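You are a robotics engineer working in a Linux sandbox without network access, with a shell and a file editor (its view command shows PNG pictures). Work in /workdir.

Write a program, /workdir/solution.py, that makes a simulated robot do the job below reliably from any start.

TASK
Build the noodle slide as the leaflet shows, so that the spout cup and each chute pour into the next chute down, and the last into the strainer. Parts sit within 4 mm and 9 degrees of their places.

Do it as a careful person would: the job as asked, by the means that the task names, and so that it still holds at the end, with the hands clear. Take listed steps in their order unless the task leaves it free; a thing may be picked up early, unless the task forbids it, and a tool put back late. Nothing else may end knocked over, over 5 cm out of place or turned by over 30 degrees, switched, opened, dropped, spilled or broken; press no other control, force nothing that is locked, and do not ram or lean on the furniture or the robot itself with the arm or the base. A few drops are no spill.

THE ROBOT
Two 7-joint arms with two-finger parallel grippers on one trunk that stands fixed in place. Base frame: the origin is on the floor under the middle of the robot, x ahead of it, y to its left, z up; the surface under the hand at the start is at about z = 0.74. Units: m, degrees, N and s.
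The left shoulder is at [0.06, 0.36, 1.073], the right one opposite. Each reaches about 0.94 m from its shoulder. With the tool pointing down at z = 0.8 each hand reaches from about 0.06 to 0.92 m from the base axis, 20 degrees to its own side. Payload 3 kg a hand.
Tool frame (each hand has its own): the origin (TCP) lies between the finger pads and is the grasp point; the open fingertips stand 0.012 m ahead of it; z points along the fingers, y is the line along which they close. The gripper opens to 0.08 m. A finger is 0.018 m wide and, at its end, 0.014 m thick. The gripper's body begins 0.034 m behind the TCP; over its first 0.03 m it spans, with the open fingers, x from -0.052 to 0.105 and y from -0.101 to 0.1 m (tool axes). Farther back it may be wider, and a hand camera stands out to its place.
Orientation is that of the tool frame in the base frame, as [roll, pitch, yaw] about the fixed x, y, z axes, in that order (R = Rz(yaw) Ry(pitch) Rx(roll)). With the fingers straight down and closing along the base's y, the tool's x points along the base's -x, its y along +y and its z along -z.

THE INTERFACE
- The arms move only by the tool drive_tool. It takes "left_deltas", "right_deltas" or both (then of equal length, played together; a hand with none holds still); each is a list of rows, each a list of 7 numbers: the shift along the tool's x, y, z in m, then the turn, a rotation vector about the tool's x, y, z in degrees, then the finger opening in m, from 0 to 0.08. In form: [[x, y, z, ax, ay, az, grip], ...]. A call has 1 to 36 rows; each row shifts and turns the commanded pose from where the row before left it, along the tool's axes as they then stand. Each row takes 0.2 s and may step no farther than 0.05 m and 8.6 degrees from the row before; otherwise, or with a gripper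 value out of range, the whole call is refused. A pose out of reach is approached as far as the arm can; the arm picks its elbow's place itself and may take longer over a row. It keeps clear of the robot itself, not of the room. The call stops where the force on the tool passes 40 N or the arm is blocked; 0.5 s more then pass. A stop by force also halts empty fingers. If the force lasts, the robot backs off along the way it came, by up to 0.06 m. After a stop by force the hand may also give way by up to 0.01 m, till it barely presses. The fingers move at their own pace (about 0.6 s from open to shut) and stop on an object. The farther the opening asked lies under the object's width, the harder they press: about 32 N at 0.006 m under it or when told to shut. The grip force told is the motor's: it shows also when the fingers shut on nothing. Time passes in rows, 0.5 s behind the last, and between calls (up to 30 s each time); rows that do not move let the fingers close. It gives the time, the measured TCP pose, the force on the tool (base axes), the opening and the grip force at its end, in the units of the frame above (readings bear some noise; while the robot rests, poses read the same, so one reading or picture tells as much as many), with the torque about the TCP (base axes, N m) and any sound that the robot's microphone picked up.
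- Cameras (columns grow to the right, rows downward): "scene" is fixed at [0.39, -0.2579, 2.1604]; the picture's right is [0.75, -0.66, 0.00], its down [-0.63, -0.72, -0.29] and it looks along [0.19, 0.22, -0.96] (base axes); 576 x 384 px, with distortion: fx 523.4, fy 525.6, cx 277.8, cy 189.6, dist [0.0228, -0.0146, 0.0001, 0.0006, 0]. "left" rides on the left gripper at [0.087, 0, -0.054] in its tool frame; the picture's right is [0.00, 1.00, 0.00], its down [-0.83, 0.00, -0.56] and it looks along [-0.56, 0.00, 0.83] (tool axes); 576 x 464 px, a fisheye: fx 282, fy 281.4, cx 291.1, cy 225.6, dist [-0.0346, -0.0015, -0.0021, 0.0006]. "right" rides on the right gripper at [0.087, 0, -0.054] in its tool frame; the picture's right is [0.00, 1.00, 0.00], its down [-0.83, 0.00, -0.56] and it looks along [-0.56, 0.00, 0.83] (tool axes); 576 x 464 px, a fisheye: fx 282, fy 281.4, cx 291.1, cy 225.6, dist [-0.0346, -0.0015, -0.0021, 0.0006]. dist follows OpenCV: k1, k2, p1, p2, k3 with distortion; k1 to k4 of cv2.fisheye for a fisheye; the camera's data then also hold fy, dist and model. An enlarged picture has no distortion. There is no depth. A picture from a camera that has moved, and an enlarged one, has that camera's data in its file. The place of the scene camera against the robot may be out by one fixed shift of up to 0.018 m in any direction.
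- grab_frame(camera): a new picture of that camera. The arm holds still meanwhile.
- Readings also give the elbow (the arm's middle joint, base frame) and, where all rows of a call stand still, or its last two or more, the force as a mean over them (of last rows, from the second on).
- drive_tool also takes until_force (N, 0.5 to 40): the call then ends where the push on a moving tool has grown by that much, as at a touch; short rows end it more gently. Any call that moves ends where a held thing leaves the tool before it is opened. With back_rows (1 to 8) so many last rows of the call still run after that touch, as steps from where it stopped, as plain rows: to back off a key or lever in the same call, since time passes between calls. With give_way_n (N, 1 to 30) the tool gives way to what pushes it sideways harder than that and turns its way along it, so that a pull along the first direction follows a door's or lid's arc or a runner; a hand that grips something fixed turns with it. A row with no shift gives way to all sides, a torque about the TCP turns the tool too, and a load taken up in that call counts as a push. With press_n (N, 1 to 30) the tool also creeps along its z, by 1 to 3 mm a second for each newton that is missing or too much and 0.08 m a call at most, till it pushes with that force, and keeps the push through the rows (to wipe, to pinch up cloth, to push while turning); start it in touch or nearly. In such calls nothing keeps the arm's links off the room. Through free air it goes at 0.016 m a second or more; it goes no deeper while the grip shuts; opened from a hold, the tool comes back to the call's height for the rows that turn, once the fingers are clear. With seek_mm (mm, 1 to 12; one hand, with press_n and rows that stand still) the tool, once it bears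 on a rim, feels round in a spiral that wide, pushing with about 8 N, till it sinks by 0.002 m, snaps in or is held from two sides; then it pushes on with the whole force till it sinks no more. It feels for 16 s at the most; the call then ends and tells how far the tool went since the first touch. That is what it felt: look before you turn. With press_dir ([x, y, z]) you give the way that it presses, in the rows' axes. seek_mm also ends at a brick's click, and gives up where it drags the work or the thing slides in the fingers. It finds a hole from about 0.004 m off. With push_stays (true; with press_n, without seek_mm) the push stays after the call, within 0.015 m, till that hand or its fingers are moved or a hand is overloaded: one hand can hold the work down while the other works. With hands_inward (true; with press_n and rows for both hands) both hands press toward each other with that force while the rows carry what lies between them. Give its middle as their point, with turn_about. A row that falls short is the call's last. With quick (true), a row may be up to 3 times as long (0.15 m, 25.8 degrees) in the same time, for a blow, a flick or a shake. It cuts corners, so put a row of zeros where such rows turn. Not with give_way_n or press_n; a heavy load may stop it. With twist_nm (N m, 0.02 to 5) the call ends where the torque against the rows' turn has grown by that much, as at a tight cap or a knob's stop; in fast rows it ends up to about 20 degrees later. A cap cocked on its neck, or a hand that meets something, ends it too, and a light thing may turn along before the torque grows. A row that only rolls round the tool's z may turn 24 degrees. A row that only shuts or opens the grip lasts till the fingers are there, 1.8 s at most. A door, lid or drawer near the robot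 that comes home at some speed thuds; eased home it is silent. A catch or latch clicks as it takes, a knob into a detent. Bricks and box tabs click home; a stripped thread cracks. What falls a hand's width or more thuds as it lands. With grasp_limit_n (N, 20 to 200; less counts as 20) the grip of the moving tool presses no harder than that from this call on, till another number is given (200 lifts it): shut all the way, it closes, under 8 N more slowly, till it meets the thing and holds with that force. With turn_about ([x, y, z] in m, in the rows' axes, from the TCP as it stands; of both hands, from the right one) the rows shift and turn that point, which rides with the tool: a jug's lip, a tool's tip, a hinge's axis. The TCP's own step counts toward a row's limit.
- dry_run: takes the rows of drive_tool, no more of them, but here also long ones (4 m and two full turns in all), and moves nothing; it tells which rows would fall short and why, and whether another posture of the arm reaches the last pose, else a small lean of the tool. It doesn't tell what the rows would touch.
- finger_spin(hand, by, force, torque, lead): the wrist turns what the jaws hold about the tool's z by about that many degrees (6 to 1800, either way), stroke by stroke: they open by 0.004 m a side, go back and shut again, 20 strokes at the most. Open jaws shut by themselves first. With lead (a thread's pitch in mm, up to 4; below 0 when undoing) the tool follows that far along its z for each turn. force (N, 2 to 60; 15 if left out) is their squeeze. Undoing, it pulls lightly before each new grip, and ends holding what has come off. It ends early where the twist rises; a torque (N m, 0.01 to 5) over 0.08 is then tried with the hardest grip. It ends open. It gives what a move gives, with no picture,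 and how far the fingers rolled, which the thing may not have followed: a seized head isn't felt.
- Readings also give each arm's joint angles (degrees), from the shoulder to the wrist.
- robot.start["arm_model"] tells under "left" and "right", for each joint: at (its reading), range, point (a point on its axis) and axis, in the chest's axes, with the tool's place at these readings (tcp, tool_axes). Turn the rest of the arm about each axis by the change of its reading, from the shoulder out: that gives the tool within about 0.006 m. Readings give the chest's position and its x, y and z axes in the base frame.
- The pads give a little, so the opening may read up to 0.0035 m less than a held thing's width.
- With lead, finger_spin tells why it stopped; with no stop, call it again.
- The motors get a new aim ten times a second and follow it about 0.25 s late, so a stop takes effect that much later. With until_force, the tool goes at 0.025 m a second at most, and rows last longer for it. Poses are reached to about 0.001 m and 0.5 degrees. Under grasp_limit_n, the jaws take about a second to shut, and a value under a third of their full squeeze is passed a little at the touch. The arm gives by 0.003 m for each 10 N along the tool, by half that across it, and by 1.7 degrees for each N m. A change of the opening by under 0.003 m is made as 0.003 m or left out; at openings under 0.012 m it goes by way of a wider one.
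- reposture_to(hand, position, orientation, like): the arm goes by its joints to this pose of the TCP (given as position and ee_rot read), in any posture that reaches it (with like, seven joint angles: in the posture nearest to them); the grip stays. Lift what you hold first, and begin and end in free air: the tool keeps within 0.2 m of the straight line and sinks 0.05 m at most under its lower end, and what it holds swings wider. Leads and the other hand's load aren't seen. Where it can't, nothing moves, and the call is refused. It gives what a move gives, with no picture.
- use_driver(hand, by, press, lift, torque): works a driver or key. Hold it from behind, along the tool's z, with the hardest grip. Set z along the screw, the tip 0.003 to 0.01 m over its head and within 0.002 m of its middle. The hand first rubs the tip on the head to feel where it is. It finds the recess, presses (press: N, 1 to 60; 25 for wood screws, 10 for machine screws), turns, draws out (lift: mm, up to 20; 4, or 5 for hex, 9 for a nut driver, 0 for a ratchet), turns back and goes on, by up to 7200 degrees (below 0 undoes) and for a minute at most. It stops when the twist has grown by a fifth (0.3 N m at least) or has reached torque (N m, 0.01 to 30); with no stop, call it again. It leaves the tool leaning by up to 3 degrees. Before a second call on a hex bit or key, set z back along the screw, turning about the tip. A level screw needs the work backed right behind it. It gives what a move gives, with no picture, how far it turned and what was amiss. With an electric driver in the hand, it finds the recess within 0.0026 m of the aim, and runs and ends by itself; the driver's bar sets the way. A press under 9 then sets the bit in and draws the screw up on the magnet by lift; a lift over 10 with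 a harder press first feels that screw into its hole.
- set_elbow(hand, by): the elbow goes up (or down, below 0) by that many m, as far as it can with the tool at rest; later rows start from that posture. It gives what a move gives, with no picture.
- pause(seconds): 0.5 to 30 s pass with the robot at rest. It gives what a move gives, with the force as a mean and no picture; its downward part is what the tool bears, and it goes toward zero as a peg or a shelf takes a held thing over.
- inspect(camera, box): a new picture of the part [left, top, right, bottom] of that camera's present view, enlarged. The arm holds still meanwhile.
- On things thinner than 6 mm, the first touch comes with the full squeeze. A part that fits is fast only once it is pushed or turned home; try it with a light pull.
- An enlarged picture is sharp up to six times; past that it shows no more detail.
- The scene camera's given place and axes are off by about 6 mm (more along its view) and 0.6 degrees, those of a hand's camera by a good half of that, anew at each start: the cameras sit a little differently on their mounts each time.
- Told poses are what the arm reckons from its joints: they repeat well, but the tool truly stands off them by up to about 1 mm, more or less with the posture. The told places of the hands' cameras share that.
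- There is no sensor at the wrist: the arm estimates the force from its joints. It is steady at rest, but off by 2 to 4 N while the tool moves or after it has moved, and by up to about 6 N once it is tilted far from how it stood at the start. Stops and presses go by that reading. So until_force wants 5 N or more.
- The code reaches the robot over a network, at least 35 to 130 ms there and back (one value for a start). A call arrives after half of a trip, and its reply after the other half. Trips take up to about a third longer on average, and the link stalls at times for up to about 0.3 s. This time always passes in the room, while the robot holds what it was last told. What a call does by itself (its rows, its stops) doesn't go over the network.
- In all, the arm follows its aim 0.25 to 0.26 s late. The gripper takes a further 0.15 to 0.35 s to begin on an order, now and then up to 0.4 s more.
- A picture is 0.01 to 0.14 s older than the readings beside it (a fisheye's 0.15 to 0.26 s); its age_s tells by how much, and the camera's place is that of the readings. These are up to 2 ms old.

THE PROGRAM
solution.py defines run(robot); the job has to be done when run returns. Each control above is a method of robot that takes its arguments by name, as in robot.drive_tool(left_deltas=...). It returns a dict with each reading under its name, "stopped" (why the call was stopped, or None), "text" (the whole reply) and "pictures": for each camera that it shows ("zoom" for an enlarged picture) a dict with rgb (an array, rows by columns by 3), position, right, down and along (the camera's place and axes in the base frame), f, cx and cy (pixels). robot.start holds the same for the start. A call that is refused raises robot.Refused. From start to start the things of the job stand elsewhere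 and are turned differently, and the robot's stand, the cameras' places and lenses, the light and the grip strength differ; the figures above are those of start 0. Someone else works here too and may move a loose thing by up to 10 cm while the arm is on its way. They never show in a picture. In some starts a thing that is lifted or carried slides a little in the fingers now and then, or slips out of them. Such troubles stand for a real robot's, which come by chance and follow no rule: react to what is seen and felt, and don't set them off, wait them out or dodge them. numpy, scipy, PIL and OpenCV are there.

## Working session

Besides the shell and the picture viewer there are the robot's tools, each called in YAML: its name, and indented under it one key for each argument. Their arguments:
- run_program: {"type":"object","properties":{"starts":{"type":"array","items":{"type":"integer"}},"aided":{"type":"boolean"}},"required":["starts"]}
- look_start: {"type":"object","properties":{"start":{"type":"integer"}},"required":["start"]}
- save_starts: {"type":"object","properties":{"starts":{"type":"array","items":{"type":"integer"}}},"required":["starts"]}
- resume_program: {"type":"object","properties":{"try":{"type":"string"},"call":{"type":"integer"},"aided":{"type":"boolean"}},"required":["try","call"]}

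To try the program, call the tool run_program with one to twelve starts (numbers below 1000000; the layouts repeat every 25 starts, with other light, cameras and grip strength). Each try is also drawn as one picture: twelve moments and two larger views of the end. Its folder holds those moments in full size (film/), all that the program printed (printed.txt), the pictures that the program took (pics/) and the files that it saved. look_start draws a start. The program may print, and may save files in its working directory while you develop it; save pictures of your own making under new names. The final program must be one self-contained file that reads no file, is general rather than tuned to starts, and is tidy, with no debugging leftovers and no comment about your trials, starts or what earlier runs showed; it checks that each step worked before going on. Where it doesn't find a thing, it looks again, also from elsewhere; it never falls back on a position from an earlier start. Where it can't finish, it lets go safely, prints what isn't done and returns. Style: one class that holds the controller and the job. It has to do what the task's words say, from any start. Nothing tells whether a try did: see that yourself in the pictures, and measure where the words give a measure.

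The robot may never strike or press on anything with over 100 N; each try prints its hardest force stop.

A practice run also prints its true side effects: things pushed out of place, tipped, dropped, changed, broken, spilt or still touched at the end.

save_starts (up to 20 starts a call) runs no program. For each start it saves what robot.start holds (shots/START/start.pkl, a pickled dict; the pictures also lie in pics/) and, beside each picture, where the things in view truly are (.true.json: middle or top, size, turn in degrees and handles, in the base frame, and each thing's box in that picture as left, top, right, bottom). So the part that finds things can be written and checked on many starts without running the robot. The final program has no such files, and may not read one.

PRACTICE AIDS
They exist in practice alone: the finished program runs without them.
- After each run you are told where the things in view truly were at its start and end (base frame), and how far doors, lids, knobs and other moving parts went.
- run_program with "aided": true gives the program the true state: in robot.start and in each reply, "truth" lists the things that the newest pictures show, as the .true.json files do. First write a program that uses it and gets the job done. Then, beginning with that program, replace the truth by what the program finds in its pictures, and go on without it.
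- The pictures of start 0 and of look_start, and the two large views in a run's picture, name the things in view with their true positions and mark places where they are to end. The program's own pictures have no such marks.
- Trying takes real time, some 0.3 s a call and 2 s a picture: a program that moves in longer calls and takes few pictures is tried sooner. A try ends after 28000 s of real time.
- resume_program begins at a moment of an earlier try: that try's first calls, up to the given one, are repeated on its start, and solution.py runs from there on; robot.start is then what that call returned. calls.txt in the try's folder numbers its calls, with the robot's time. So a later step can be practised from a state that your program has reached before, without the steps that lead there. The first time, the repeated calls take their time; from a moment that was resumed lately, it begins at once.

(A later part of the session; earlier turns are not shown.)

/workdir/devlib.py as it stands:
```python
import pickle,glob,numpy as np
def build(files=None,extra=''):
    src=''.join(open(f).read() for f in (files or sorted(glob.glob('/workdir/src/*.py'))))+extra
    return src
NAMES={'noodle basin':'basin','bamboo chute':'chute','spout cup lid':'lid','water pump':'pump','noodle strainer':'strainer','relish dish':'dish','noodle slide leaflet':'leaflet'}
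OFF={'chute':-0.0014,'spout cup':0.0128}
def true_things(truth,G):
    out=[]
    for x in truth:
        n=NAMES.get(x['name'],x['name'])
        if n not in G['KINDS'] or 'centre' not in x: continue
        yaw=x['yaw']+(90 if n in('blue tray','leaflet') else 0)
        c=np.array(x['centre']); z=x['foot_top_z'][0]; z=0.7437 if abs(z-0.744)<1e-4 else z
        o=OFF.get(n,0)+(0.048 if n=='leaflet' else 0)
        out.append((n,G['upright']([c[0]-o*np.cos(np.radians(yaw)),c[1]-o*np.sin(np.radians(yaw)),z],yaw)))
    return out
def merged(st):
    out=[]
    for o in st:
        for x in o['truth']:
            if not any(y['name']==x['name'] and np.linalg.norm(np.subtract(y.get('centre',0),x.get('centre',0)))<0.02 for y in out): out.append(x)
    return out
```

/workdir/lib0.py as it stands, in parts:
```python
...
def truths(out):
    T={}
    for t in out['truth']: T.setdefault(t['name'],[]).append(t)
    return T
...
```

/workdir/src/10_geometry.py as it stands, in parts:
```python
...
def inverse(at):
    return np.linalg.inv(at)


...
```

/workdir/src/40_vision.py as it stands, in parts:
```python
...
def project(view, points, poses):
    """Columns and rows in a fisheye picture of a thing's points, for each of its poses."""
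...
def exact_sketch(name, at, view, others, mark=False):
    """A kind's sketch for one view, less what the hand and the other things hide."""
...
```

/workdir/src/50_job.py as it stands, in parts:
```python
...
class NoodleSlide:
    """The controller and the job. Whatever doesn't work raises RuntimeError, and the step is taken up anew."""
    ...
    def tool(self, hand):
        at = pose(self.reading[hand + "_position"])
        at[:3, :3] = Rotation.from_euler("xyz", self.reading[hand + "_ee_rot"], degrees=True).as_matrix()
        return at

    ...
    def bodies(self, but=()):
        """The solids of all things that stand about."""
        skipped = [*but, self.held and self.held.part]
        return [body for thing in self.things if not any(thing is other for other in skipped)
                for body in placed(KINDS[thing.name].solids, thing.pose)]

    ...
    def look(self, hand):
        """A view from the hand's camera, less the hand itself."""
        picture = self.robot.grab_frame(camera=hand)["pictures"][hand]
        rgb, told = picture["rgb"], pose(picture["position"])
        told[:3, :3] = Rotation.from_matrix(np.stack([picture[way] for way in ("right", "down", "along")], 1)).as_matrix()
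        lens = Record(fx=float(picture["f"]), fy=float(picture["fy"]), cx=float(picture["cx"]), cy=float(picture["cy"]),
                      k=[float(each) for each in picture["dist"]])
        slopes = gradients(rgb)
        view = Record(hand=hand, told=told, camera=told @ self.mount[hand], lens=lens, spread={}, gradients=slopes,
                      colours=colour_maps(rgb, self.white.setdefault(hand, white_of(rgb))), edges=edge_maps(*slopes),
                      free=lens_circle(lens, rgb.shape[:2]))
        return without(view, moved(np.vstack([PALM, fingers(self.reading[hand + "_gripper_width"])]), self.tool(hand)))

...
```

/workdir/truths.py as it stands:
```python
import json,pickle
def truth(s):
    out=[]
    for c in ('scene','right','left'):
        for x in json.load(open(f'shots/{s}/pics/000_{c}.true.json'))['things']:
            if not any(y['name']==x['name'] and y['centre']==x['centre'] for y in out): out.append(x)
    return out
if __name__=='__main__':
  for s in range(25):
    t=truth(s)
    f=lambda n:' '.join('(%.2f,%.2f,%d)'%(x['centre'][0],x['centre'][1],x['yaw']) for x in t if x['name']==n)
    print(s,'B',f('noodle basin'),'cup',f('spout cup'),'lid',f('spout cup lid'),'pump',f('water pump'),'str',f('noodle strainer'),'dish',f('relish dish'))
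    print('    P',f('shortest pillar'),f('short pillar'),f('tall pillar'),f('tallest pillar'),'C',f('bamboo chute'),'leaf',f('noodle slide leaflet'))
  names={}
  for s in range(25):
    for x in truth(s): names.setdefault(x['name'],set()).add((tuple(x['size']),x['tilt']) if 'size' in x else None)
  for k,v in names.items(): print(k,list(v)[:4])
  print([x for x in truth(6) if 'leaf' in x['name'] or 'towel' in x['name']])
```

run_program:
  starts: [0]
  aided: true

```text
start 0: the program ran to its end; ended at 700 s after 487 calls; force stops 0; side effects: slide short is still touched; picture: runs/016_start0/film.png
truly, at the start (base frame, m): noodle basin middle [0.765, 0.031, 0.756], turned -92.0 degrees; shortest pillar middle [0.724, 0.476, 0.769], turned 2.0 degrees; short pillar middle [0.668, 0.473, 0.793], turned 2.0 degrees; tall pillar middle [0.612, 0.471, 0.818], turned 2.0 degrees; tallest pillar middle [0.556, 0.468, 0.836], turned 2.0 degrees; bamboo chute middle [0.648, 0.251, 0.77], turned 2.0 degrees; bamboo chute middle [0.644, 0.327, 0.77], turned 2.0 degrees; bamboo chute middle [0.641, 0.403, 0.77], turned 2.0 degrees; spout cup middle [0.802, -0.202, 0.775], turned -128.0 degrees; spout cup lid middle [0.684, -0.308, 0.756], turned 176.0 degrees; water pump middle [0.804, -0.319, 0.771], turned 115.0 degrees; noodle strainer middle [0.69, -0.225, 0.764], turned -180.0 degrees; relish dish middle [0.568, -0.222, 0.757], turned 70.0 degrees; relish dish middle [0.577, -0.347, 0.757], turned 42.0 degrees; blue tray middle [0.695, -0.27, 0.747], turned -90.0 degrees; cream tray middle [0.645, 0.357, 0.747], turned 2.0 degrees
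truly, at the end (base frame, m): noodle basin middle [0.661, 0.017, 0.756], turned -91.0 degrees; shortest pillar middle [0.586, -0.022, 0.823], turned -90.0 degrees; short pillar middle [0.668, 0.473, 0.793], turned 2.0 degrees; tall pillar middle [0.612, 0.471, 0.818], turned 2.0 degrees; tallest pillar middle [0.556, 0.468, 0.836], turned 2.0 degrees; bamboo chute middle [0.648, 0.251, 0.77], turned 2.0 degrees; bamboo chute middle [0.644, 0.327, 0.77], turned 2.0 degrees; bamboo chute middle [0.641, 0.403, 0.77], turned 2.0 degrees; spout cup middle [0.802, -0.202, 0.775], turned -128.0 degrees; spout cup lid middle [0.684, -0.308, 0.756], turned 176.0 degrees; water pump middle [0.667, 0.127, 0.78], turned 89.0 degrees; noodle strainer middle [0.597, 0.076, 0.766], turned 164.0 degrees; relish dish middle [0.675, 0.054, 0.777], turned 81.0 degrees; relish dish middle [0.658, -0.009, 0.777], turned 15.0 degrees; blue tray middle [0.695, -0.27, 0.747], turned -90.0 degrees; cream tray middle [0.645, 0.357, 0.747], turned 2.0 degrees
the shortest pillar didn't sink into its seat
the shortest pillar didn't sink into its seat
the shortest pillar didn't sink into its seat
the shortest pillar didn't sink into its seat
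Traceback (most recent call last):
  File "solution.py", line 1404, in run
    try: j.run()
         ~~~~~^^
  File "solution.py", line 1311, in run
    self.take_step(name, seat)
    ~~~~~~~~~~~~~~^^^^^^^^^^^^
  File "solution.py", line 1369, in g
    try: r=f(self,*a,**k)
           ~^^^^^^^^^^^^^
  File "solution.py", line 1305, in take_step
    raise RuntimeError(f"the {name} isn't in its place")
RuntimeError: the shortest pillar isn't in its place

VERDICT ['shortest pillar [ 0.3 -2.1 45. ] 1', 'chute [ 63.7 270.9 -43. ] -87', 'short pillar [ -0.  545.8  -8. ] 3', 'chute [-18.6 323.9 -92. ] -177', 'tall pillar [-114.9  459.6   -8. ] 3', 'chute [ -77.5  239.6 -141. ] 93', 'tallest pillar [-172.2  346.7   -8. ] 3', 'spout cup [  81.6 -313.3 -178. ] -37', 'lid [ -44.2 -429.3 -233.2] 0']
calls 486 pics 37 clock 700.2 cpu 43
```

```bash
cd /workdir && grep -v "drive" runs/016_start0/log.txt | cut -c1-260 | head -150
```

```text
   3    5.7  PIC 0 right
   6   10.1  PIC 1 right
  10   16.1  PIC 2 right
  10   16.1  find ('basin', ([0.763, 0.028, 0.742], 'err [-1.4 -2.9  2. ] yaw 0.5 lean 0.2/0')) cpu 3.2
  14   25.1  PIC 3 right
  18   31.2  PIC 4 right
  25   43.1  PIC 5 left
  29   48.8  PIC 6 left
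  33   54.8  PIC 7 left
  37   61.0  PIC 8 left
  39   65.4  PIC 9 left
  39   65.4  calibrate (10, [array([ 3.5, -3.7, -0.7, -3.5, -1.4,  2.1]), array([-0.7,  4.5, -2.5, -1. ,  5.5, -0.7])], 'err [0.2 1.  0. ] yaw 0.3 lean 0.0/0') cpu 1.8
  39   65.4  find ('blue tray', ([0.695, -0.268, 0.74], 'no truth')) cpu 2.0
  39   65.4  find ('cream tray', ([0.643, 0.357, 0.74], 'err [-1.6  0.1  0.4] yaw 0.6 lean 0.1/0')) cpu 1.9
  39   65.4  find ('leaflet', ([1.029, 0.092, 0.742], 'err [2.3 2.3 1.9] yaw 0.3 lean 0.1/0')) cpu 2.3
  39   65.4  find ('tallest pillar', ([0.554, 0.47, 0.743], 'err [-1.4  1.8 -0.8] yaw 2.6 lean 0.1/0')) cpu 1.1
  39   65.4  find ('chute', ([0.648, 0.251, 0.743], 'err [-0.9  0.4 -0.7] yaw 0.9 lean 0.1/0')) cpu 3.2
  39   65.4  find ('chute', ([0.646, 0.328, 0.743], 'err [ 0.2  0.5 -1.3] yaw 0.9 lean 0.1/0')) cpu 2.3
  39   65.4  find ('chute', ([0.642, 0.403, 0.742], 'err [-0.4  0.3 -1.6] yaw 0.9 lean 0.0/0')) cpu 2.2
  39   65.4  find ('tall pillar', ([0.61, 0.472, 0.744], 'err [-1.5  0.4  0.2] yaw -3.2 lean 0.2/0')) cpu 1.0
  39   65.4  find ('spout cup', ([0.811, -0.19, 0.742], 'err [ 0.9  2.3 -1.6] yaw -2.2 lean 0.0/0')) cpu 4.6
  39   65.4  find ('short pillar', ([0.666, 0.474, 0.744], 'err [-1.9  0.8  0.3] yaw -0.2 lean 0.1/0')) cpu 0.9
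  39   65.4  find ('strainer', ([0.69, -0.223, 0.742], 'err [ 0.5  2.1 -1.5] yaw 0.0 lean 0.0/0')) cpu 0.8
  39   65.4  find ('pump', ([0.805, -0.317, 0.743], 'err [ 0.5  2.4 -0.6] yaw -17.6 lean 0.0/0')) cpu 0.9
  39   65.4  find ('lid', ([0.684, -0.306, 0.744], 'err [ 0.2  1.7 -0.2] yaw 0.0 lean 0.0/0')) cpu 0.8
  39   65.4  find ('dish', ([0.568, -0.221, 0.744], 'err [0.3 1.1 0.1] yaw 0.0 lean 0.0/0')) cpu 0.8
  39   65.4  find ('dish', ([0.578, -0.346, 0.744], 'err [1.1 1.3 0.1] yaw 0.0 lean 0.0/0')) cpu 0.6
  39   65.4  find ('shortest pillar', ([0.722, 0.476, 0.745], 'err [-2.4  0.2  0.6] yaw -2.7 lean 0.1/0')) cpu 0.9
  39   65.4  best_basin_shift [-99.4 -15.    0. ] cpu 1.2
  45  107.3  PIC 10 right
  45  107.3    measure basin like 0.60 share 0.95 found [  37   49 1371] [  42   57 1803] step [-0.4 -1.3 -0.8  0.1  0.1 -0.1] sd [0.  0.  0.1 0.  0.  0. ] err [-1.1  1.5 -0.8] yaw 0.2 lean 0.1/0
  56  126.3  PIC 11 right
  56  126.3    measure basin like 0.59 share 0.94 found [  38   49 1361] [  46   57 1799] step [-0.  -0.9 -0.7  0.1  0.1 -0.2] sd [0.1 0.  0.1 0.  0.  0. ] err [-1.2  0.7 -0.7] yaw 0.0 lean 0.1/0
  56  126.3    plan pump right final=True effort 0.2 tilt 10 open 62/44 along 0 cpu 0.2
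  60  133.0    PIC 12 right
  60  133.0      measure pump like 0.47 share 1.00 found [ 53  30 311] [ 60  60 406] step [-2.2 -1.1  0.3  0.1 -0.   0. ] sd [0.1 0.1 0.1 0.1 0.1 0. ] err [-1.5  0.9 -0.3] yaw -17.6 lean 0.2/0
  66  143.3   fetch w 44.4 err [-0.7  1.  -0.5] yaw -18.8 lean 0.2/0 cpu 0.4
  66  143.3    plan pump right final=True effort 0.1 tilt 10 open 62/44 along 0 cpu 0.1
  70  150.8    PIC 13 right
  70  150.8      measure pump like 0.35 share 0.72 found [ 36  32 229] [ 60  56 358] step [-0.9  0.8 -0.2  0.2 -0.1  0. ] sd [0.1 0.1 0.1 0.2 0.1 0.6] err [ 0.5  1.4 -0.5] yaw -18.7 lean 0.5/0
  70  150.8      measure basin like 0.50 share 0.69 found [  24   32 1202] [  34   40 1616] step [-0.1  2.  -0.3  0.1 -0.1  0. ] sd [0.  0.  0.1 0.  0.  0. ] err [ 0.8  0.8 -0.3] yaw 0.1 lean 0.1/0
  74  154.7    PIC 14 right
  74  154.7      measure pump like 0.30 share 0.71 found [ 35  26 220] [ 60  56 360] step [-0.2 -0.1 -0.1  0.8 -0.1  0.1] sd [0.1 0.1 0.1 0.2 0.1 0.6] err [-0.2  2.  -0.3] yaw -18.6 lean 0.8/0
  74  154.7      measure basin like 0.47 share 0.62 found [  26   26 1146] [  29   40 1655] step [-0.1  0.  -0.6  0.1 -0.   0. ] sd [0. 0. 0. 0. 0. 0.] err [ 0.8  0.9 -0.6] yaw 0.1 lean 0.1/0
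  82  165.1    lower gap 12.8 err [ -0.1   0.8 -12.6] yaw -17.9 lean 0.1/1 cpu 0.0
  90  175.1    lower gap 13.0 err [ -0.1   0.8 -13.6] yaw -18.9 lean 0.1/1 cpu 0.0
  98  185.3    lower gap 12.7 err [ -0.1   0.8 -12.6] yaw -17.9 lean 0.1/1 cpu 0.0
 106  195.7    lower gap 13.2 err [ -0.1   1.8 -13.6] yaw -17.9 lean 0.1/1 cpu 0.0
 114  206.1    lower gap 12.3 err [ -0.1   0.8 -12.6] yaw -17.9 lean 0.1/1 cpu 0.0
 122  216.5    lower gap 13.0 err [ -0.1   0.8 -13.6] yaw -18.9 lean 0.1/1 cpu 0.0
 130  227.1    lower gap 12.0 err [ -0.1   0.8 -11.6] yaw -17.9 lean 0.1/1 cpu 0.0
 138  237.8    lower gap 13.3 err [ -0.1   1.8 -13.6] yaw -17.9 lean 0.1/1 cpu 0.0
 146  248.6    lower gap 11.7 err [ -0.1   0.8 -11.6] yaw -17.9 lean 0.1/1 cpu 0.0
 154  259.4    lower gap 13.1 err [ -0.1   1.8 -13.6] yaw -17.9 lean 0.1/1 cpu 0.0
 162  270.4    lower gap 11.1 err [ -0.1   0.8 -10.6] yaw -18.9 lean 0.1/1 cpu 0.0
 169  280.1    lower gap 13.0 err [ -0.1   1.8 -13.6] yaw -17.9 lean 0.1/1 cpu 0.0
 177  291.9    lower gap 0.2 err [-0.1  1.8 -0.6] yaw -17.9 lean 0.1/0 cpu 0.0
 182  298.2    PIC 15 right
 182  298.2      measure basin like 0.42 share 0.55 found [  19   20 1035] [  26   31 1486] step [ 0.2 -1.  -0.9  0.1 -0.  -0.1] sd [0.  0.  0.1 0.  0.  0. ] err [-0.2  1.8 -0.9] yaw -0.0 lean 0.1/0
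 182  298.2   deliver  cpu 1.1
 182  298.2  take_step ==== pump err [-0.8  1.7  0. ] yaw 3.0 lean 0.0/0 cpu 1.6
 182  298.2    plan strainer right final=True effort 0.0 tilt 0 open 80/62 along 0 cpu 0.1
 184  302.9    PIC 16 right
 184  302.9      measure strainer like 0.49 share 0.90 found [ 51 294] [ 60 467] step [-2.  -3.5  0.6 -0.   0.  -0. ] sd [0.1 0.1 0.1 0.1 0.1 0. ] err [-1.8 -1.3 -0.9] yaw 0.0 lean 0.0/0
 190  312.8   fetch w 59.3 err [-1.2  0.8 -1.5] yaw 0.0 lean 0.3/0 cpu 0.4
 190  312.8    plan strainer right final=True effort 0.0 tilt 0 open 80/62 along 0 cpu 0.0
 194  318.3    PIC 17 right
 194  318.3      measure strainer like 0.39 share 0.76 found [ 45 263] [ 55 511] step [ 0.9 -2.4  1.3 -0.9 -2.2  0. ] sd [0.1 0.1 0.1 0.1 0.1 0.7] err [-1.7 -0.7  0.5] yaw 0.0 lean 2.4/1
 194  318.3      measure basin like 0.42 share 0.67 found [  17   29 1271] [  32   35 1815] step [ 2.1 -1.5 -0.9 -0.1  0.   0.1] sd [0. 0. 0. 0. 0. 0.] err [-1.8 -0.3 -0.9] yaw 0.1 lean 0.1/0
 198  322.3    PIC 18 right
 198  322.3      measure strainer like 0.49 share 0.77 found [ 46 333] [ 56 516] step [-0.6  0.4 -0.5  0.6  2.1 -0. ] sd [0.1 0.1 0.1 0.1 0.1 0.7] err [-2.1 -0.6  0.8] yaw 0.0 lean 2.1/2
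 198  322.3      measure basin like 0.24 share 0.57 found [   7   17 1250] [  18   32 2097] step [ 0.3 -0.  -0.9 -0.2  0.2 -0. ] sd [0. 0. 0. 0. 0. 0.] err [-1.8 -0.6 -0.9] yaw 0.0 lean 0.3/0
 206  332.7    lower gap -0.2 err [-2.  -0.7 -0.5] yaw 0.0 lean 0.3/0 cpu 0.0
 211  338.5    PIC 19 right
 211  338.5      measure basin like 0.40 share 0.61 found [  20   26 1174] [  35   35 1696] step [ 0.1 -0.  -0.8 -0.1  0.1  0. ] sd [0. 0. 0. 0. 0. 0.] err [-1.9 -0.7 -0.8] yaw 0.1 lean 0.1/0
 211  338.5   deliver  cpu 0.7
 211  338.5  take_step ==== strainer err [-2.1 -0.7  0. ] yaw 0.0 lean 0.0/0 cpu 1.1
 211  338.5    plan dish right final=True effort 0.0 tilt -10 open 61/43 along 0 cpu 0.2
 215  348.3    PIC 20 right
 215  348.3      measure dish like 0.63 share 1.00 found [ 56 255] [ 60 346] step [ 0.6 -0.9 -0.3 -0.1 -0.   0. ] sd [0.1 0.1 0.2 0.1 0.1 0. ] err [ 1.1  0.4 -0.2] yaw 0.0 lean 0.1/0
 223  360.8   fetch w 41.4 err [ 0.1 -0.8  0.1] yaw 0.0 lean 0.2/0 cpu 0.5
 223  360.8    plan dish right final=True effort 0.0 tilt -10 open 61/43 along 0 cpu 0.0
 227  366.4    PIC 21 right
 227  366.4      measure dish like 0.52 share 0.78 found [ 53 217] [ 54 369] step [ 1.1  0.4 -1.  -0.5 -0.  -0.1] sd [0.2 0.1 0.1 0.2 0.2 0.6] err [ 0.9  0.4 -0.7] yaw 0.0 lean 0.5/0
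 227  366.4      measure basin like 0.43 share 0.55 found [ 27  25 760] [  41   36 1077] step [-0.8  3.8 -0.7  0.1 -0.   0. ] sd [0.  0.  0.1 0.  0.1 0. ] err [ 1.9  0.  -0.7] yaw 0.1 lean 0.1/0
 231  370.4    PIC 22 right
 231  370.4      measure dish like 0.54 share 0.79 found [ 52 234] [ 55 373] step [ 0.5 -0.5 -0.5 -0.5 -0.4  0.1] sd [0.1 0.1 0.1 0.2 0.1 0.6] err [ 1.7  0.3 -1.2] yaw 0.0 lean 0.6/1
 231  370.4      measure basin like 0.39 share 0.45 found [ 25  17 712] [  35   31 1043] step [-0.4  0.2 -0.8 -0.  -0.  -0.1] sd [0.  0.  0.1 0.  0.1 0. ] err [ 2.2  0.4 -0.8] yaw 0.0 lean 0.0/0
 239  380.9    lower gap -0.7 err [ 1.4  0.2 -0.8] yaw 0.0 lean 0.0/0 cpu 0.0
 244  386.8    PIC 23 right
 244  386.8      measure basin like 0.42 share 0.57 found [ 34  23 791] [  47   38 1135] step [ 0.1 -0.2 -1.1  0.1 -0.   0. ] sd [0.  0.1 0.1 0.1 0.1 0. ] err [ 2.   0.3 -1.1] yaw 0.1 lean 0.1/0
 244  386.8   deliver  cpu 0.7
 244  386.8  take_step ==== dish err [1.2 0.1 0. ] yaw 0.0 lean 0.0/0 cpu 1.1
 244  386.8    plan dish right final=True effort 0.0 tilt -10 open 61/43 along 0 cpu 0.1
 247  392.1    PIC 24 right
 247  392.1      measure dish like 0.65 share 1.00 found [ 58 257] [ 60 349] step [-1.8 -0.8 -0.5  0.1 -0.  -0. ] sd [0.1 0.1 0.2 0.1 0.1 0. ] err [-0.8  0.9 -0.4] yaw 0.0 lean 0.1/0
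 251  399.5   fetch w 41.4 err [-0.1 -0.3  0.3] yaw 0.0 lean 0.4/0 cpu 0.3
 251  399.5    plan dish right final=True effort 0.0 tilt -10 open 61/43 along 0 cpu 0.0
 255  405.3    PIC 25 right
 255  405.3      measure dish like 0.48 share 0.78 found [ 54 200] [ 55 371] step [-0.5  0.6 -0.9  0.5 -0.3 -0. ] sd [0.2 0.1 0.1 0.2 0.2 0.7] err [-0.5  1.4 -0.3] yaw 0.0 lean 0.9/1
 255  405.3      measure basin like 0.47 share 0.62 found [ 36  24 884] [  45   34 1262] step [-1.  -1.1 -0.6  0.   0.  -0. ] sd [0.  0.  0.1 0.  0.1 0. ] err [ 1.   1.3 -0.6] yaw 0.0 lean 0.1/0
 259  409.3    PIC 26 right
 259  409.3      measure dish like 0.58 share 0.79 found [ 54 238] [ 55 369] step [ 0.7  1.5 -1.   0.9 -0.5  0. ] sd [0.1 0.1 0.1 0.2 0.1 0.6] err [ 1.1  1.4 -0.8] yaw 0.0 lean 1.3/0
 259  409.3      measure basin like 0.41 share 0.51 found [ 34  15 807] [  41   28 1174] step [-0.2  0.  -0.8 -0.   0.1 -0. ] sd [0.  0.  0.1 0.  0.1 0. ] err [ 1.   1.5 -0.8] yaw -0.0 lean 0.1/0
 265  417.0    lower gap -0.6 err [ 0.3  0.8 -0.8] yaw 0.0 lean 0.1/1 cpu 0.0
 270  423.1    PIC 27 right
 270  423.1      measure basin like 0.48 share 0.61 found [ 39  24 833] [  46   34 1217] step [ 0.  -0.1 -1.1  0.1  0.1  0. ] sd [0.  0.  0.1 0.1 0.1 0. ] err [ 0.9  1.5 -1.1] yaw 0.0 lean 0.1/0
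 270  423.1   deliver  cpu 0.7
 270  423.1  take_step ==== dish err [0.2 0.9 0. ] yaw 0.0 lean 0.0/0 cpu 1.0
 270  423.1    plan shortest pillar left final=True effort 0.0 tilt -10 open 30/12 along 0 cpu 0.2
 277  436.4    PIC 28 left
 277  436.4      measure shortest pillar like 0.55 share 1.00 found [ 58  52 163] [ 60  60 252] step [ 1.   0.5  0.6  0.1 -0.   3.2] sd [0.2 0.1 0.4 0.1 0.1 0.8] err [-1.4  0.7  1.2] yaw 0.6 lean 0.1/0
 283  446.3   fetch w 11.3 err [-0.8  0.2  1. ] yaw -1.1 lean 0.1/0 cpu 0.5
 283  446.3    plan shortest pillar left final=True effort 0.0 tilt -10 open 30/12 along 0 cpu 0.1
 287  453.4    PIC 29 left
 287  453.4      measure shortest pillar like 0.35 share 0.43 found [  7  43 117] [ 29  45 145] step [-2.2 -0.9  3.9 -0.2 -1.4 -0.1] sd [0.4 0.1 0.4 0.2 0.3 0.7] err [-0.7  3.6  4.6] yaw -1.2 lean 1.2/0
 287  453.4      measure basin like 0.40 share 0.56 found [ 25  27 706] [  36   40 1090] step [ 0.3 -1.7 -0.2 -0.   0.  -0. ] sd [0.  0.  0.1 0.1 0.1 0. ] err [-0.8  1.3 -0.2] yaw -0.0 lean 0.0/0
 291  457.4    PIC 30 left
 291  457.4      measure shortest pillar like 0.26 share 0.43 found [  4  41 112] [ 28  45 152] step [ 0.   0.2  0.3 -0.  -0.3  0. ] sd [0.4 0.1 0.4 0.2 0.3 0.7] err [-0.1  4.4  4.9] yaw -0.2 lean 0.4/1
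 291  457.4      measure basin like 0.42 share 0.46 found [ 25  17 679] [  28   29 1022] step [-0.1  0.  -0.2 -0.   0.1  0. ] sd [0.  0.  0.1 0.  0.1 0. ] err [-0.8  1.3 -0.2] yaw 0.0 lean 0.1/0
 297  465.1    lower gap 7.1 err [-0.6  2.7 -1.2] yaw 0.0 lean 0.1/4 cpu 0.0
 305  475.1    lower gap 9.8 err [ 0.4  2.7 -4.2] yaw 0.0 lean 0.1/4 cpu 0.0
 312  483.9    lower gap 9.1 err [-0.6  3.7 -3.2] yaw 0.0 lean 0.1/4 cpu 0.0
 320  494.1    lower gap 16.3 err [  0.4   3.7 -10.2] yaw 0.0 lean 0.1/4 cpu 0.0
 328  504.4    lower gap 14.7 err [-0.6  3.7 -9.2] yaw 1.0 lean 0.1/4 cpu 0.0
 334  512.1   deliver RAISES RuntimeError("the shortest pillar didn't sink into its seat")
 334  512.1    plan shortest pillar left final=True effort 0.0 tilt -12 open 30/12 along 4 cpu 0.0
 338  516.2    PIC 31 left
 338  516.2      measure shortest pillar like 0.34 share 0.43 found [  7  44 117] [ 28  45 152] step [-1.2 -0.1 -0.3 -0.1  1.8 -0. ] sd [0.4 0.1 0.4 0.2 0.3 0.6] err [-0.7  3.6  5.4] yaw 1.2 lean 1.5/3
 338  516.2      measure basin like 0.38 share 0.55 found [ 31  24 640] [  37   39 1088] step [-1.4 -2.  -0.1 -0.1  0.   1.1] sd [0.  0.  0.1 0.1 0.1 0. ] err [-0.7  0.8 -0.1] yaw 0.1 lean 0.1/0
 342  520.2    PIC 32 left
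 342  520.2      measure shortest pillar like 0.27 share 0.43 found [  4  43 116] [ 28  44 147] step [-0.1  0.   0.2 -0.  -0.1 -0. ] sd [0.4 0.1 0.4 0.2 0.3 0.7] err [-0.   4.3  5.2] yaw 1.1 lean 0.5/1
 342  520.2      measure basin like 0.40 share 0.45 found [ 27  15 646] [  31   25 1011] step [-0.1  0.1 -0.  -0.2  0.1 -0. ] sd [0.1 0.  0.1 0.  0.1 0. ] err [-0.5  0.9 -0. ] yaw 0.1 lean 0.2/0
 348  528.0    lower gap 5.3 err [-0.6  2.8  0.1] yaw 0.1 lean 0.2/5 cpu 0.0
 356  537.9    lower gap 10.7 err [-0.6  2.8 -4.9] yaw 0.1 lean 0.2/5 cpu 0.0
 363  547.0    lower gap 7.5 err [-0.6  3.8 -1.9] yaw 0.1 lean 0.2/5 cpu 0.0
 371  557.1    lower gap 15.5 err [ 0.4  3.8 -9.9] yaw 0.1 lean 0.2/5 cpu 0.0
 379  567.5    lower gap 15.2 err [-0.6  2.8 -9.9] yaw 0.1 lean 0.2/5 cpu 0.0
 385  575.1   deliver RAISES RuntimeError("the shortest pillar didn't sink into its seat")
 385  575.1    plan shortest pillar left final=True effort 0.0 tilt -10 open 30/12 along 3 cpu 0.0
 389  579.2    PIC 33 left
 389  579.2      measure shortest pillar like 0.32 share 0.43 found [  6  43 120] [ 30  46 154] step [-1.9 -0.7 -0.1 -0.5  2.7 -0.3] sd [0.4 0.1 0.4 0.2 0.3 0.7] err [-0.8  3.5  5.4] yaw -0.1 lean 2.7/4
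 389  579.2      measure basin like 0.41 share 0.54 found [ 25  26 679] [  32   37 1080] step [ 0.1 -0.8 -0.4  0.   0.  -0. ] sd [0.  0.  0.1 0.1 0.1 0. ] err [-1.4  0.9 -0.4] yaw 0.1 lean 0.0/0
 393  583.3    PIC 34 left
 393  583.3      measure shortest pillar like 0.26 share 0.43 found [  3  42 121] [ 27  45 150] step [ 0.3  0.1 -0.7 -0.2  0.2 -0. ] sd [0.4 0.1 0.4 0.2 0.3 0.7] err [-0.6  3.3  4.1] yaw -0.6 lean 0.3/1
 393  583.3      measure basin like 0.41 share 0.43 found [ 26  15 656] [ 29  28 972] step [ 0.1 -0.1 -0.4 -0.   0.1 -0. ] sd [0.1 0.  0.1 0.1 0.1 0. ] err [-1.4  0.7 -0.4] yaw 0.1 lean 0.1/0
 400  592.2    lower gap 7.9 err [-0.6  1.7 -4.4] yaw 0.1 lean 0.1/2 cpu 0.0
 406  599.8    lower gap 7.4 err [-0.6  2.7 -3.4] yaw -0.9 lean 0.1/2 cpu 0.0
 414  609.9    lower gap 8.8 err [ 0.4  3.7 -4.4] yaw -0.9 lean 0.1/2 cpu 0.0
 422  620.1    lower gap 14.9 err [ -0.6   2.7 -11.4] yaw -0.9 lean 0.1/2 cpu 0.0
```

```bash
cd /workdir && ls -l --time-style=full-iso runs/016_start0 runs/016_start0/pics | awk '{print $7,$9}' | cut -c1-8,19- | head -30; ls -ld --time-style=full-iso runs/013* runs/012* runs/014* | awk '{print $7,$9}'; tail -2 runs/013_start3/calls.txt; sed -n 55,100p runs/016_start0/calls.txt | tr '\n' ';'; grep drive runs/016_start0/log.txt | cut -c1-330 | head -12
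```

```text
 
 
00:00:00 calls.txt
13:21:34 film
00:00:00 film.png
13:20:19 log.txt
13:20:19 pics
13:20:18 pics.pkl
13:20:19 printed.txt
12:54:33 solution.py
 
 
 
00:00:00 000_left.json
00:00:00 000_left.png
00:00:00 000_right.json
00:00:00 000_right.png
00:00:00 000_scene.json
00:00:00 000_scene.png
00:00:00 004_right.json
00:00:00 004_right.png
00:00:00 007_right.json
00:00:00 007_right.png
00:00:00 012_right.json
00:00:00 012_right.png
00:00:00 017_right.json
00:00:00 017_right.png
00:00:00 022_right.json
00:00:00 022_right.png
00:00:00 031_left.json
11:56:27.288523771 runs/012_start0
12:25:15.064606370 runs/013_start0
12:25:19.240606570 runs/013_start10
12:25:20.332606622 runs/013_start13
12:25:21.460606676 runs/013_start15
12:25:22.584606730 runs/013_start17
12:25:23.724606784 runs/013_start20
12:25:16.308606429 runs/013_start3
12:25:18.132606517 runs/013_start6
12:10:54.156565213 runs/014_start0
29 29.6 s grab_frame
30 29.7 s inspect
55 126.3 s drive_tool;56 126.5 s grab_frame;57 130.5 s drive_tool;58 131.7 s drive_tool;59 133.0 s drive_tool;60 133.1 s grab_frame;61 134.5 s drive_tool;62 135.7 s drive_tool;63 137.0 s drive_tool;64 139.8 s drive_tool;65 141.9 s drive_tool;66 143.3 s drive_tool;67 148.3 s drive_tool;68 149.5 s drive_tool;69 150.8 s drive_tool;70 150.9 s grab_frame;71 152.3 s drive_tool;72 153.5 s drive_tool;73 154.7 s drive_tool;74 154.9 s grab_frame;75 156.3 s drive_tool;76 157.5 s drive_tool;77 158.8 s drive_tool;78 160.0 s drive_tool;79 161.2 s drive_tool;80 162.4 s drive_tool;81 163.6 s drive_tool;82 165.1 s drive_tool;83 166.3 s drive_tool;84 167.5 s drive_tool;85 168.7 s drive_tool;86 169.9 s drive_tool;87 171.2 s drive_tool;88 172.4 s drive_tool;89 173.7 s drive_tool;90 175.1 s drive_tool;91 176.3 s drive_tool;92 177.6 s drive_tool;93 178.8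 s drive_tool;94 180.2 s drive_tool;95 181.5 s drive_tool;96 182.7 s drive_tool;97 183.9 s drive_tool;98 185.3 s drive_tool;99 186.6 s drive_tool;100 187.8 s drive_tool;  15   28.8  drive right 14 {} [ 634.4 -196.3  979. ] F [-0.4 -1.1  1.5] w 0.08 stop: None [] ('DJ', array([-39.8,   2.8,  40.4,   0.9, -13.4,  -2.5,   9.2]), [-25.8, 12.4, 40.4, 125.6, 13.1, 31.7, -57.5])
  16   30.0  drive right 3 {} [ 633.8 -196.9  980.4] F [ 0.2 -0.8  0.6] w 0.08 stop: None [] ('DJ', array([-39.7,   2.6,  40.2,   0.8, -13. ,  -2.3,   8.7]), [-25.7, 12.1, 40.2, 125.4, 12.6, 32.5, -57.1])
  17   31.2  drive right 3 {} [ 634.3 -196.2  980.5] F [ 0.3 -0.7  0.6] w 0.08 stop: None [] ('DJ', array([-39.5,   2.6,  40.1,   0.8, -13. ,  -2.3,   8.9]), [-25.4, 12.1, 40.1, 125.5, 12.1, 32.0, -56.6])
  19   35.1  drive right 15 {} [ 418.9 -480.  1098.2] F [ 0.1 -0.5  0.3] w 0.08 stop: None [] ('DJ', array([-25.3,  -2.7,  22.4,  -0.3,  13.3,   1.6, -11.7]), [-43.9, -34.1, 22.4, 145.1, 13.6, 67.5, -30.3])
  20   36.4  drive right 3 {} [ 420.7 -480.3 1100.3] F [-0.1 -1.1 -0.5] w 0.08 stop: None [] ('DJ', array([-26.9,  -3. ,  23.7,  -0.4,  14. ,   1.7, -12.4]), [-45.2, -34.1, 23.7, 144.4, 13.8, 68.0, -30.5])
  21   37.6  drive right 3 {} [ 419.8 -479.7 1100.3] F [ 0.2 -1.1  0.5] w 0.08 stop: None [] ('DJ', array([-26.9,  -3. ,  23.7,  -0.3,  14. ,   1.6, -12.4]), [-45.2, -34.3, 23.7, 144.6, 13.8, 68.0, -30.5])
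  38   65.4  drive left 18 {} [763.4 169.  980.4] F [ 0.7 -2.3 -0.7] w 0.08 stop: None [] ('DJ', array([-19. ,   2.7,  25.9,  -0.1, -18. ,   0.7,   9.4]), [-4.9, 39.2, 25.9, 79.2, -12.7, 63.6, -68.9])
  42  104.9  drive right 20 {} [655.4  36.3 818.4] F [-0.2 -0.9  0.6] w 0.0216 stop: None [] ('DJ', array([-28.6,   8.1,  37.6,  -1.9, -38.4,   7. ,  19.7]), [5.0, 55.7, 37.6, 83.2, -38.3, 54.2, -35.2])
  43  106.1  drive right 3 {} [656.9  34.9 818.5] F [-0.1 -0.9  0.5] w 0.0216 stop: None [] ('DJ', array([-28.6,   8.1,  37.5,  -1.9, -38.4,   7. ,  19.6]), [4.9, 55.8, 37.5, 83.1, -38.3, 54.3, -35.4])
  44  107.3  drive right 3 {} [656.9  34.9 818.5] F [-0.1 -0.8  0.5] w 0.0216 stop: None [] ('DJ', array([-28.6,   8.1,  37.5,  -1.9, -38.4,   7. ,  19.6]), [4.9, 55.8, 37.5, 83.1, -38.3, 54.3, -35.4])
  46  108.9  drive right 3 {} [655.3  36.2 817.5] F [-0.6 -1.3  1.2] w 0.0216 stop: None [] ('DJ', array([-28.5,   8.1,  37.4,  -1.9, -38.4,   7. ,  19.5]), [5.1, 55.8, 37.4, 83.2, -38.3, 54.1, -34.8])
  47  110.1  drive right 3 {} [655.4  36.5 818.2] F [-0.2 -0.6  1.2] w 0.0216 stop: None [] ('DJ', array([-28.4,   8. ,  37.5,  -1.8, -38. ,   7. ,  19.3]), [5.3, 55.9, 37.5, 82.7, -38.1, 55.0, -35.4])
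```

```bash
cd /workdir && cat > vw.py <<'EOF'
from devlib import *
import sys,time
exec(build())
np.set_printoptions(precision=2,suppress=True,linewidth=200)
def load(run): return pickle.load(open(glob.glob(f'runs/{run}*/pics.pkl')[0] if not '/' in run else run,'rb'))
def restore(o):
    j=NoodleSlide.__new__(NoodleSlide); vars(j).update(pickle.loads(o['state']))
    p=dict(o['pic']); p['rgb']=cv2.imdecode(p['rgb'],1)
    j.robot=Record(grab_frame=lambda camera:{'pictures':{camera:p},'stopped':None})
    v=j.look(o['cam']); v.rgb=p['rgb']
    return j,v
def overlay(img,v,name,at,S,col,others=[]):
    d=exact_sketch(name,at,v,others)
    for c,r in zip(*project(v,d.points,at)): cv2.circle(img,(int((c+.5)*S*4),int((r+.5)*S*4)),3,col,-1,cv2.LINE_AA,2)
def draw(o,S=2,names=None,box=None):
    j,v=restore(o)
    img=cv2.resize(v.rgb[...,::-1].copy(),None,fx=S,fy=S,interpolation=cv2.INTER_CUBIC)
    for t in j.things:
        at=t.pose
        if j.held and t is j.held.part: at=j.tool(j.held.hand)@inverse(j.held.grip.tool)
        if names is None or t.name in names: overlay(img,v,t.name,at,S,(0,0,255) if j.held and t is j.held.part else (255,0,255),j.bodies([t]))
    if box: img=img[box[1]*S:box[3]*S,box[0]*S:box[2]*S]
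    cv2.putText(img,str(o['call']),(5,20),0,0.7,(0,255,255),2)
    return img
def sheet(imgs,cols):
    while len(imgs)%cols: imgs.append(imgs[0]*0)
    cv2.imwrite('v/a.png',np.vstack([np.hstack(imgs[i:i+cols]) for i in range(0,len(imgs),cols)]))
if __name__=='__main__':
    P=load(sys.argv[1]); idx=[int(i) for i in sys.argv[2].split()]
    S=int(sys.argv[3]); cols=int(sys.argv[4]); box=eval(sys.argv[5]) if len(sys.argv)>5 else None
    names=sys.argv[6].split(',') if len(sys.argv)>6 else None
    sheet([draw(P[i],S,names,box) for i in idx],cols)
EOF
python3 vw.py 016 "28 29" 4 2 "(200,100,390,330)"; python3 -c "
import truths
for x in truths.truth(0): print(x['name'],x.get('size'))"
```

```text
noodle basin [0.3, 0.22, 0.032]
shortest pillar [0.026, 0.026, 0.05]
short pillar [0.026, 0.026, 0.099]
tall pillar [0.026, 0.026, 0.148]
tallest pillar [0.026, 0.026, 0.185]
bamboo chute [0.152, 0.046, 0.053]
bamboo chute [0.152, 0.046, 0.053]
bamboo chute [0.152, 0.046, 0.053]
spout cup [0.079, 0.054, 0.062]
spout cup lid [0.056, 0.056, 0.025]
water pump [0.045, 0.045, 0.055]
noodle strainer [0.062, 0.062, 0.041]
relish dish [0.044, 0.042, 0.027]
relish dish [0.044, 0.042, 0.027]
blue tray [0.22, 0.3, 0.014]
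cream tray [0.23, 0.3, 0.014]
```

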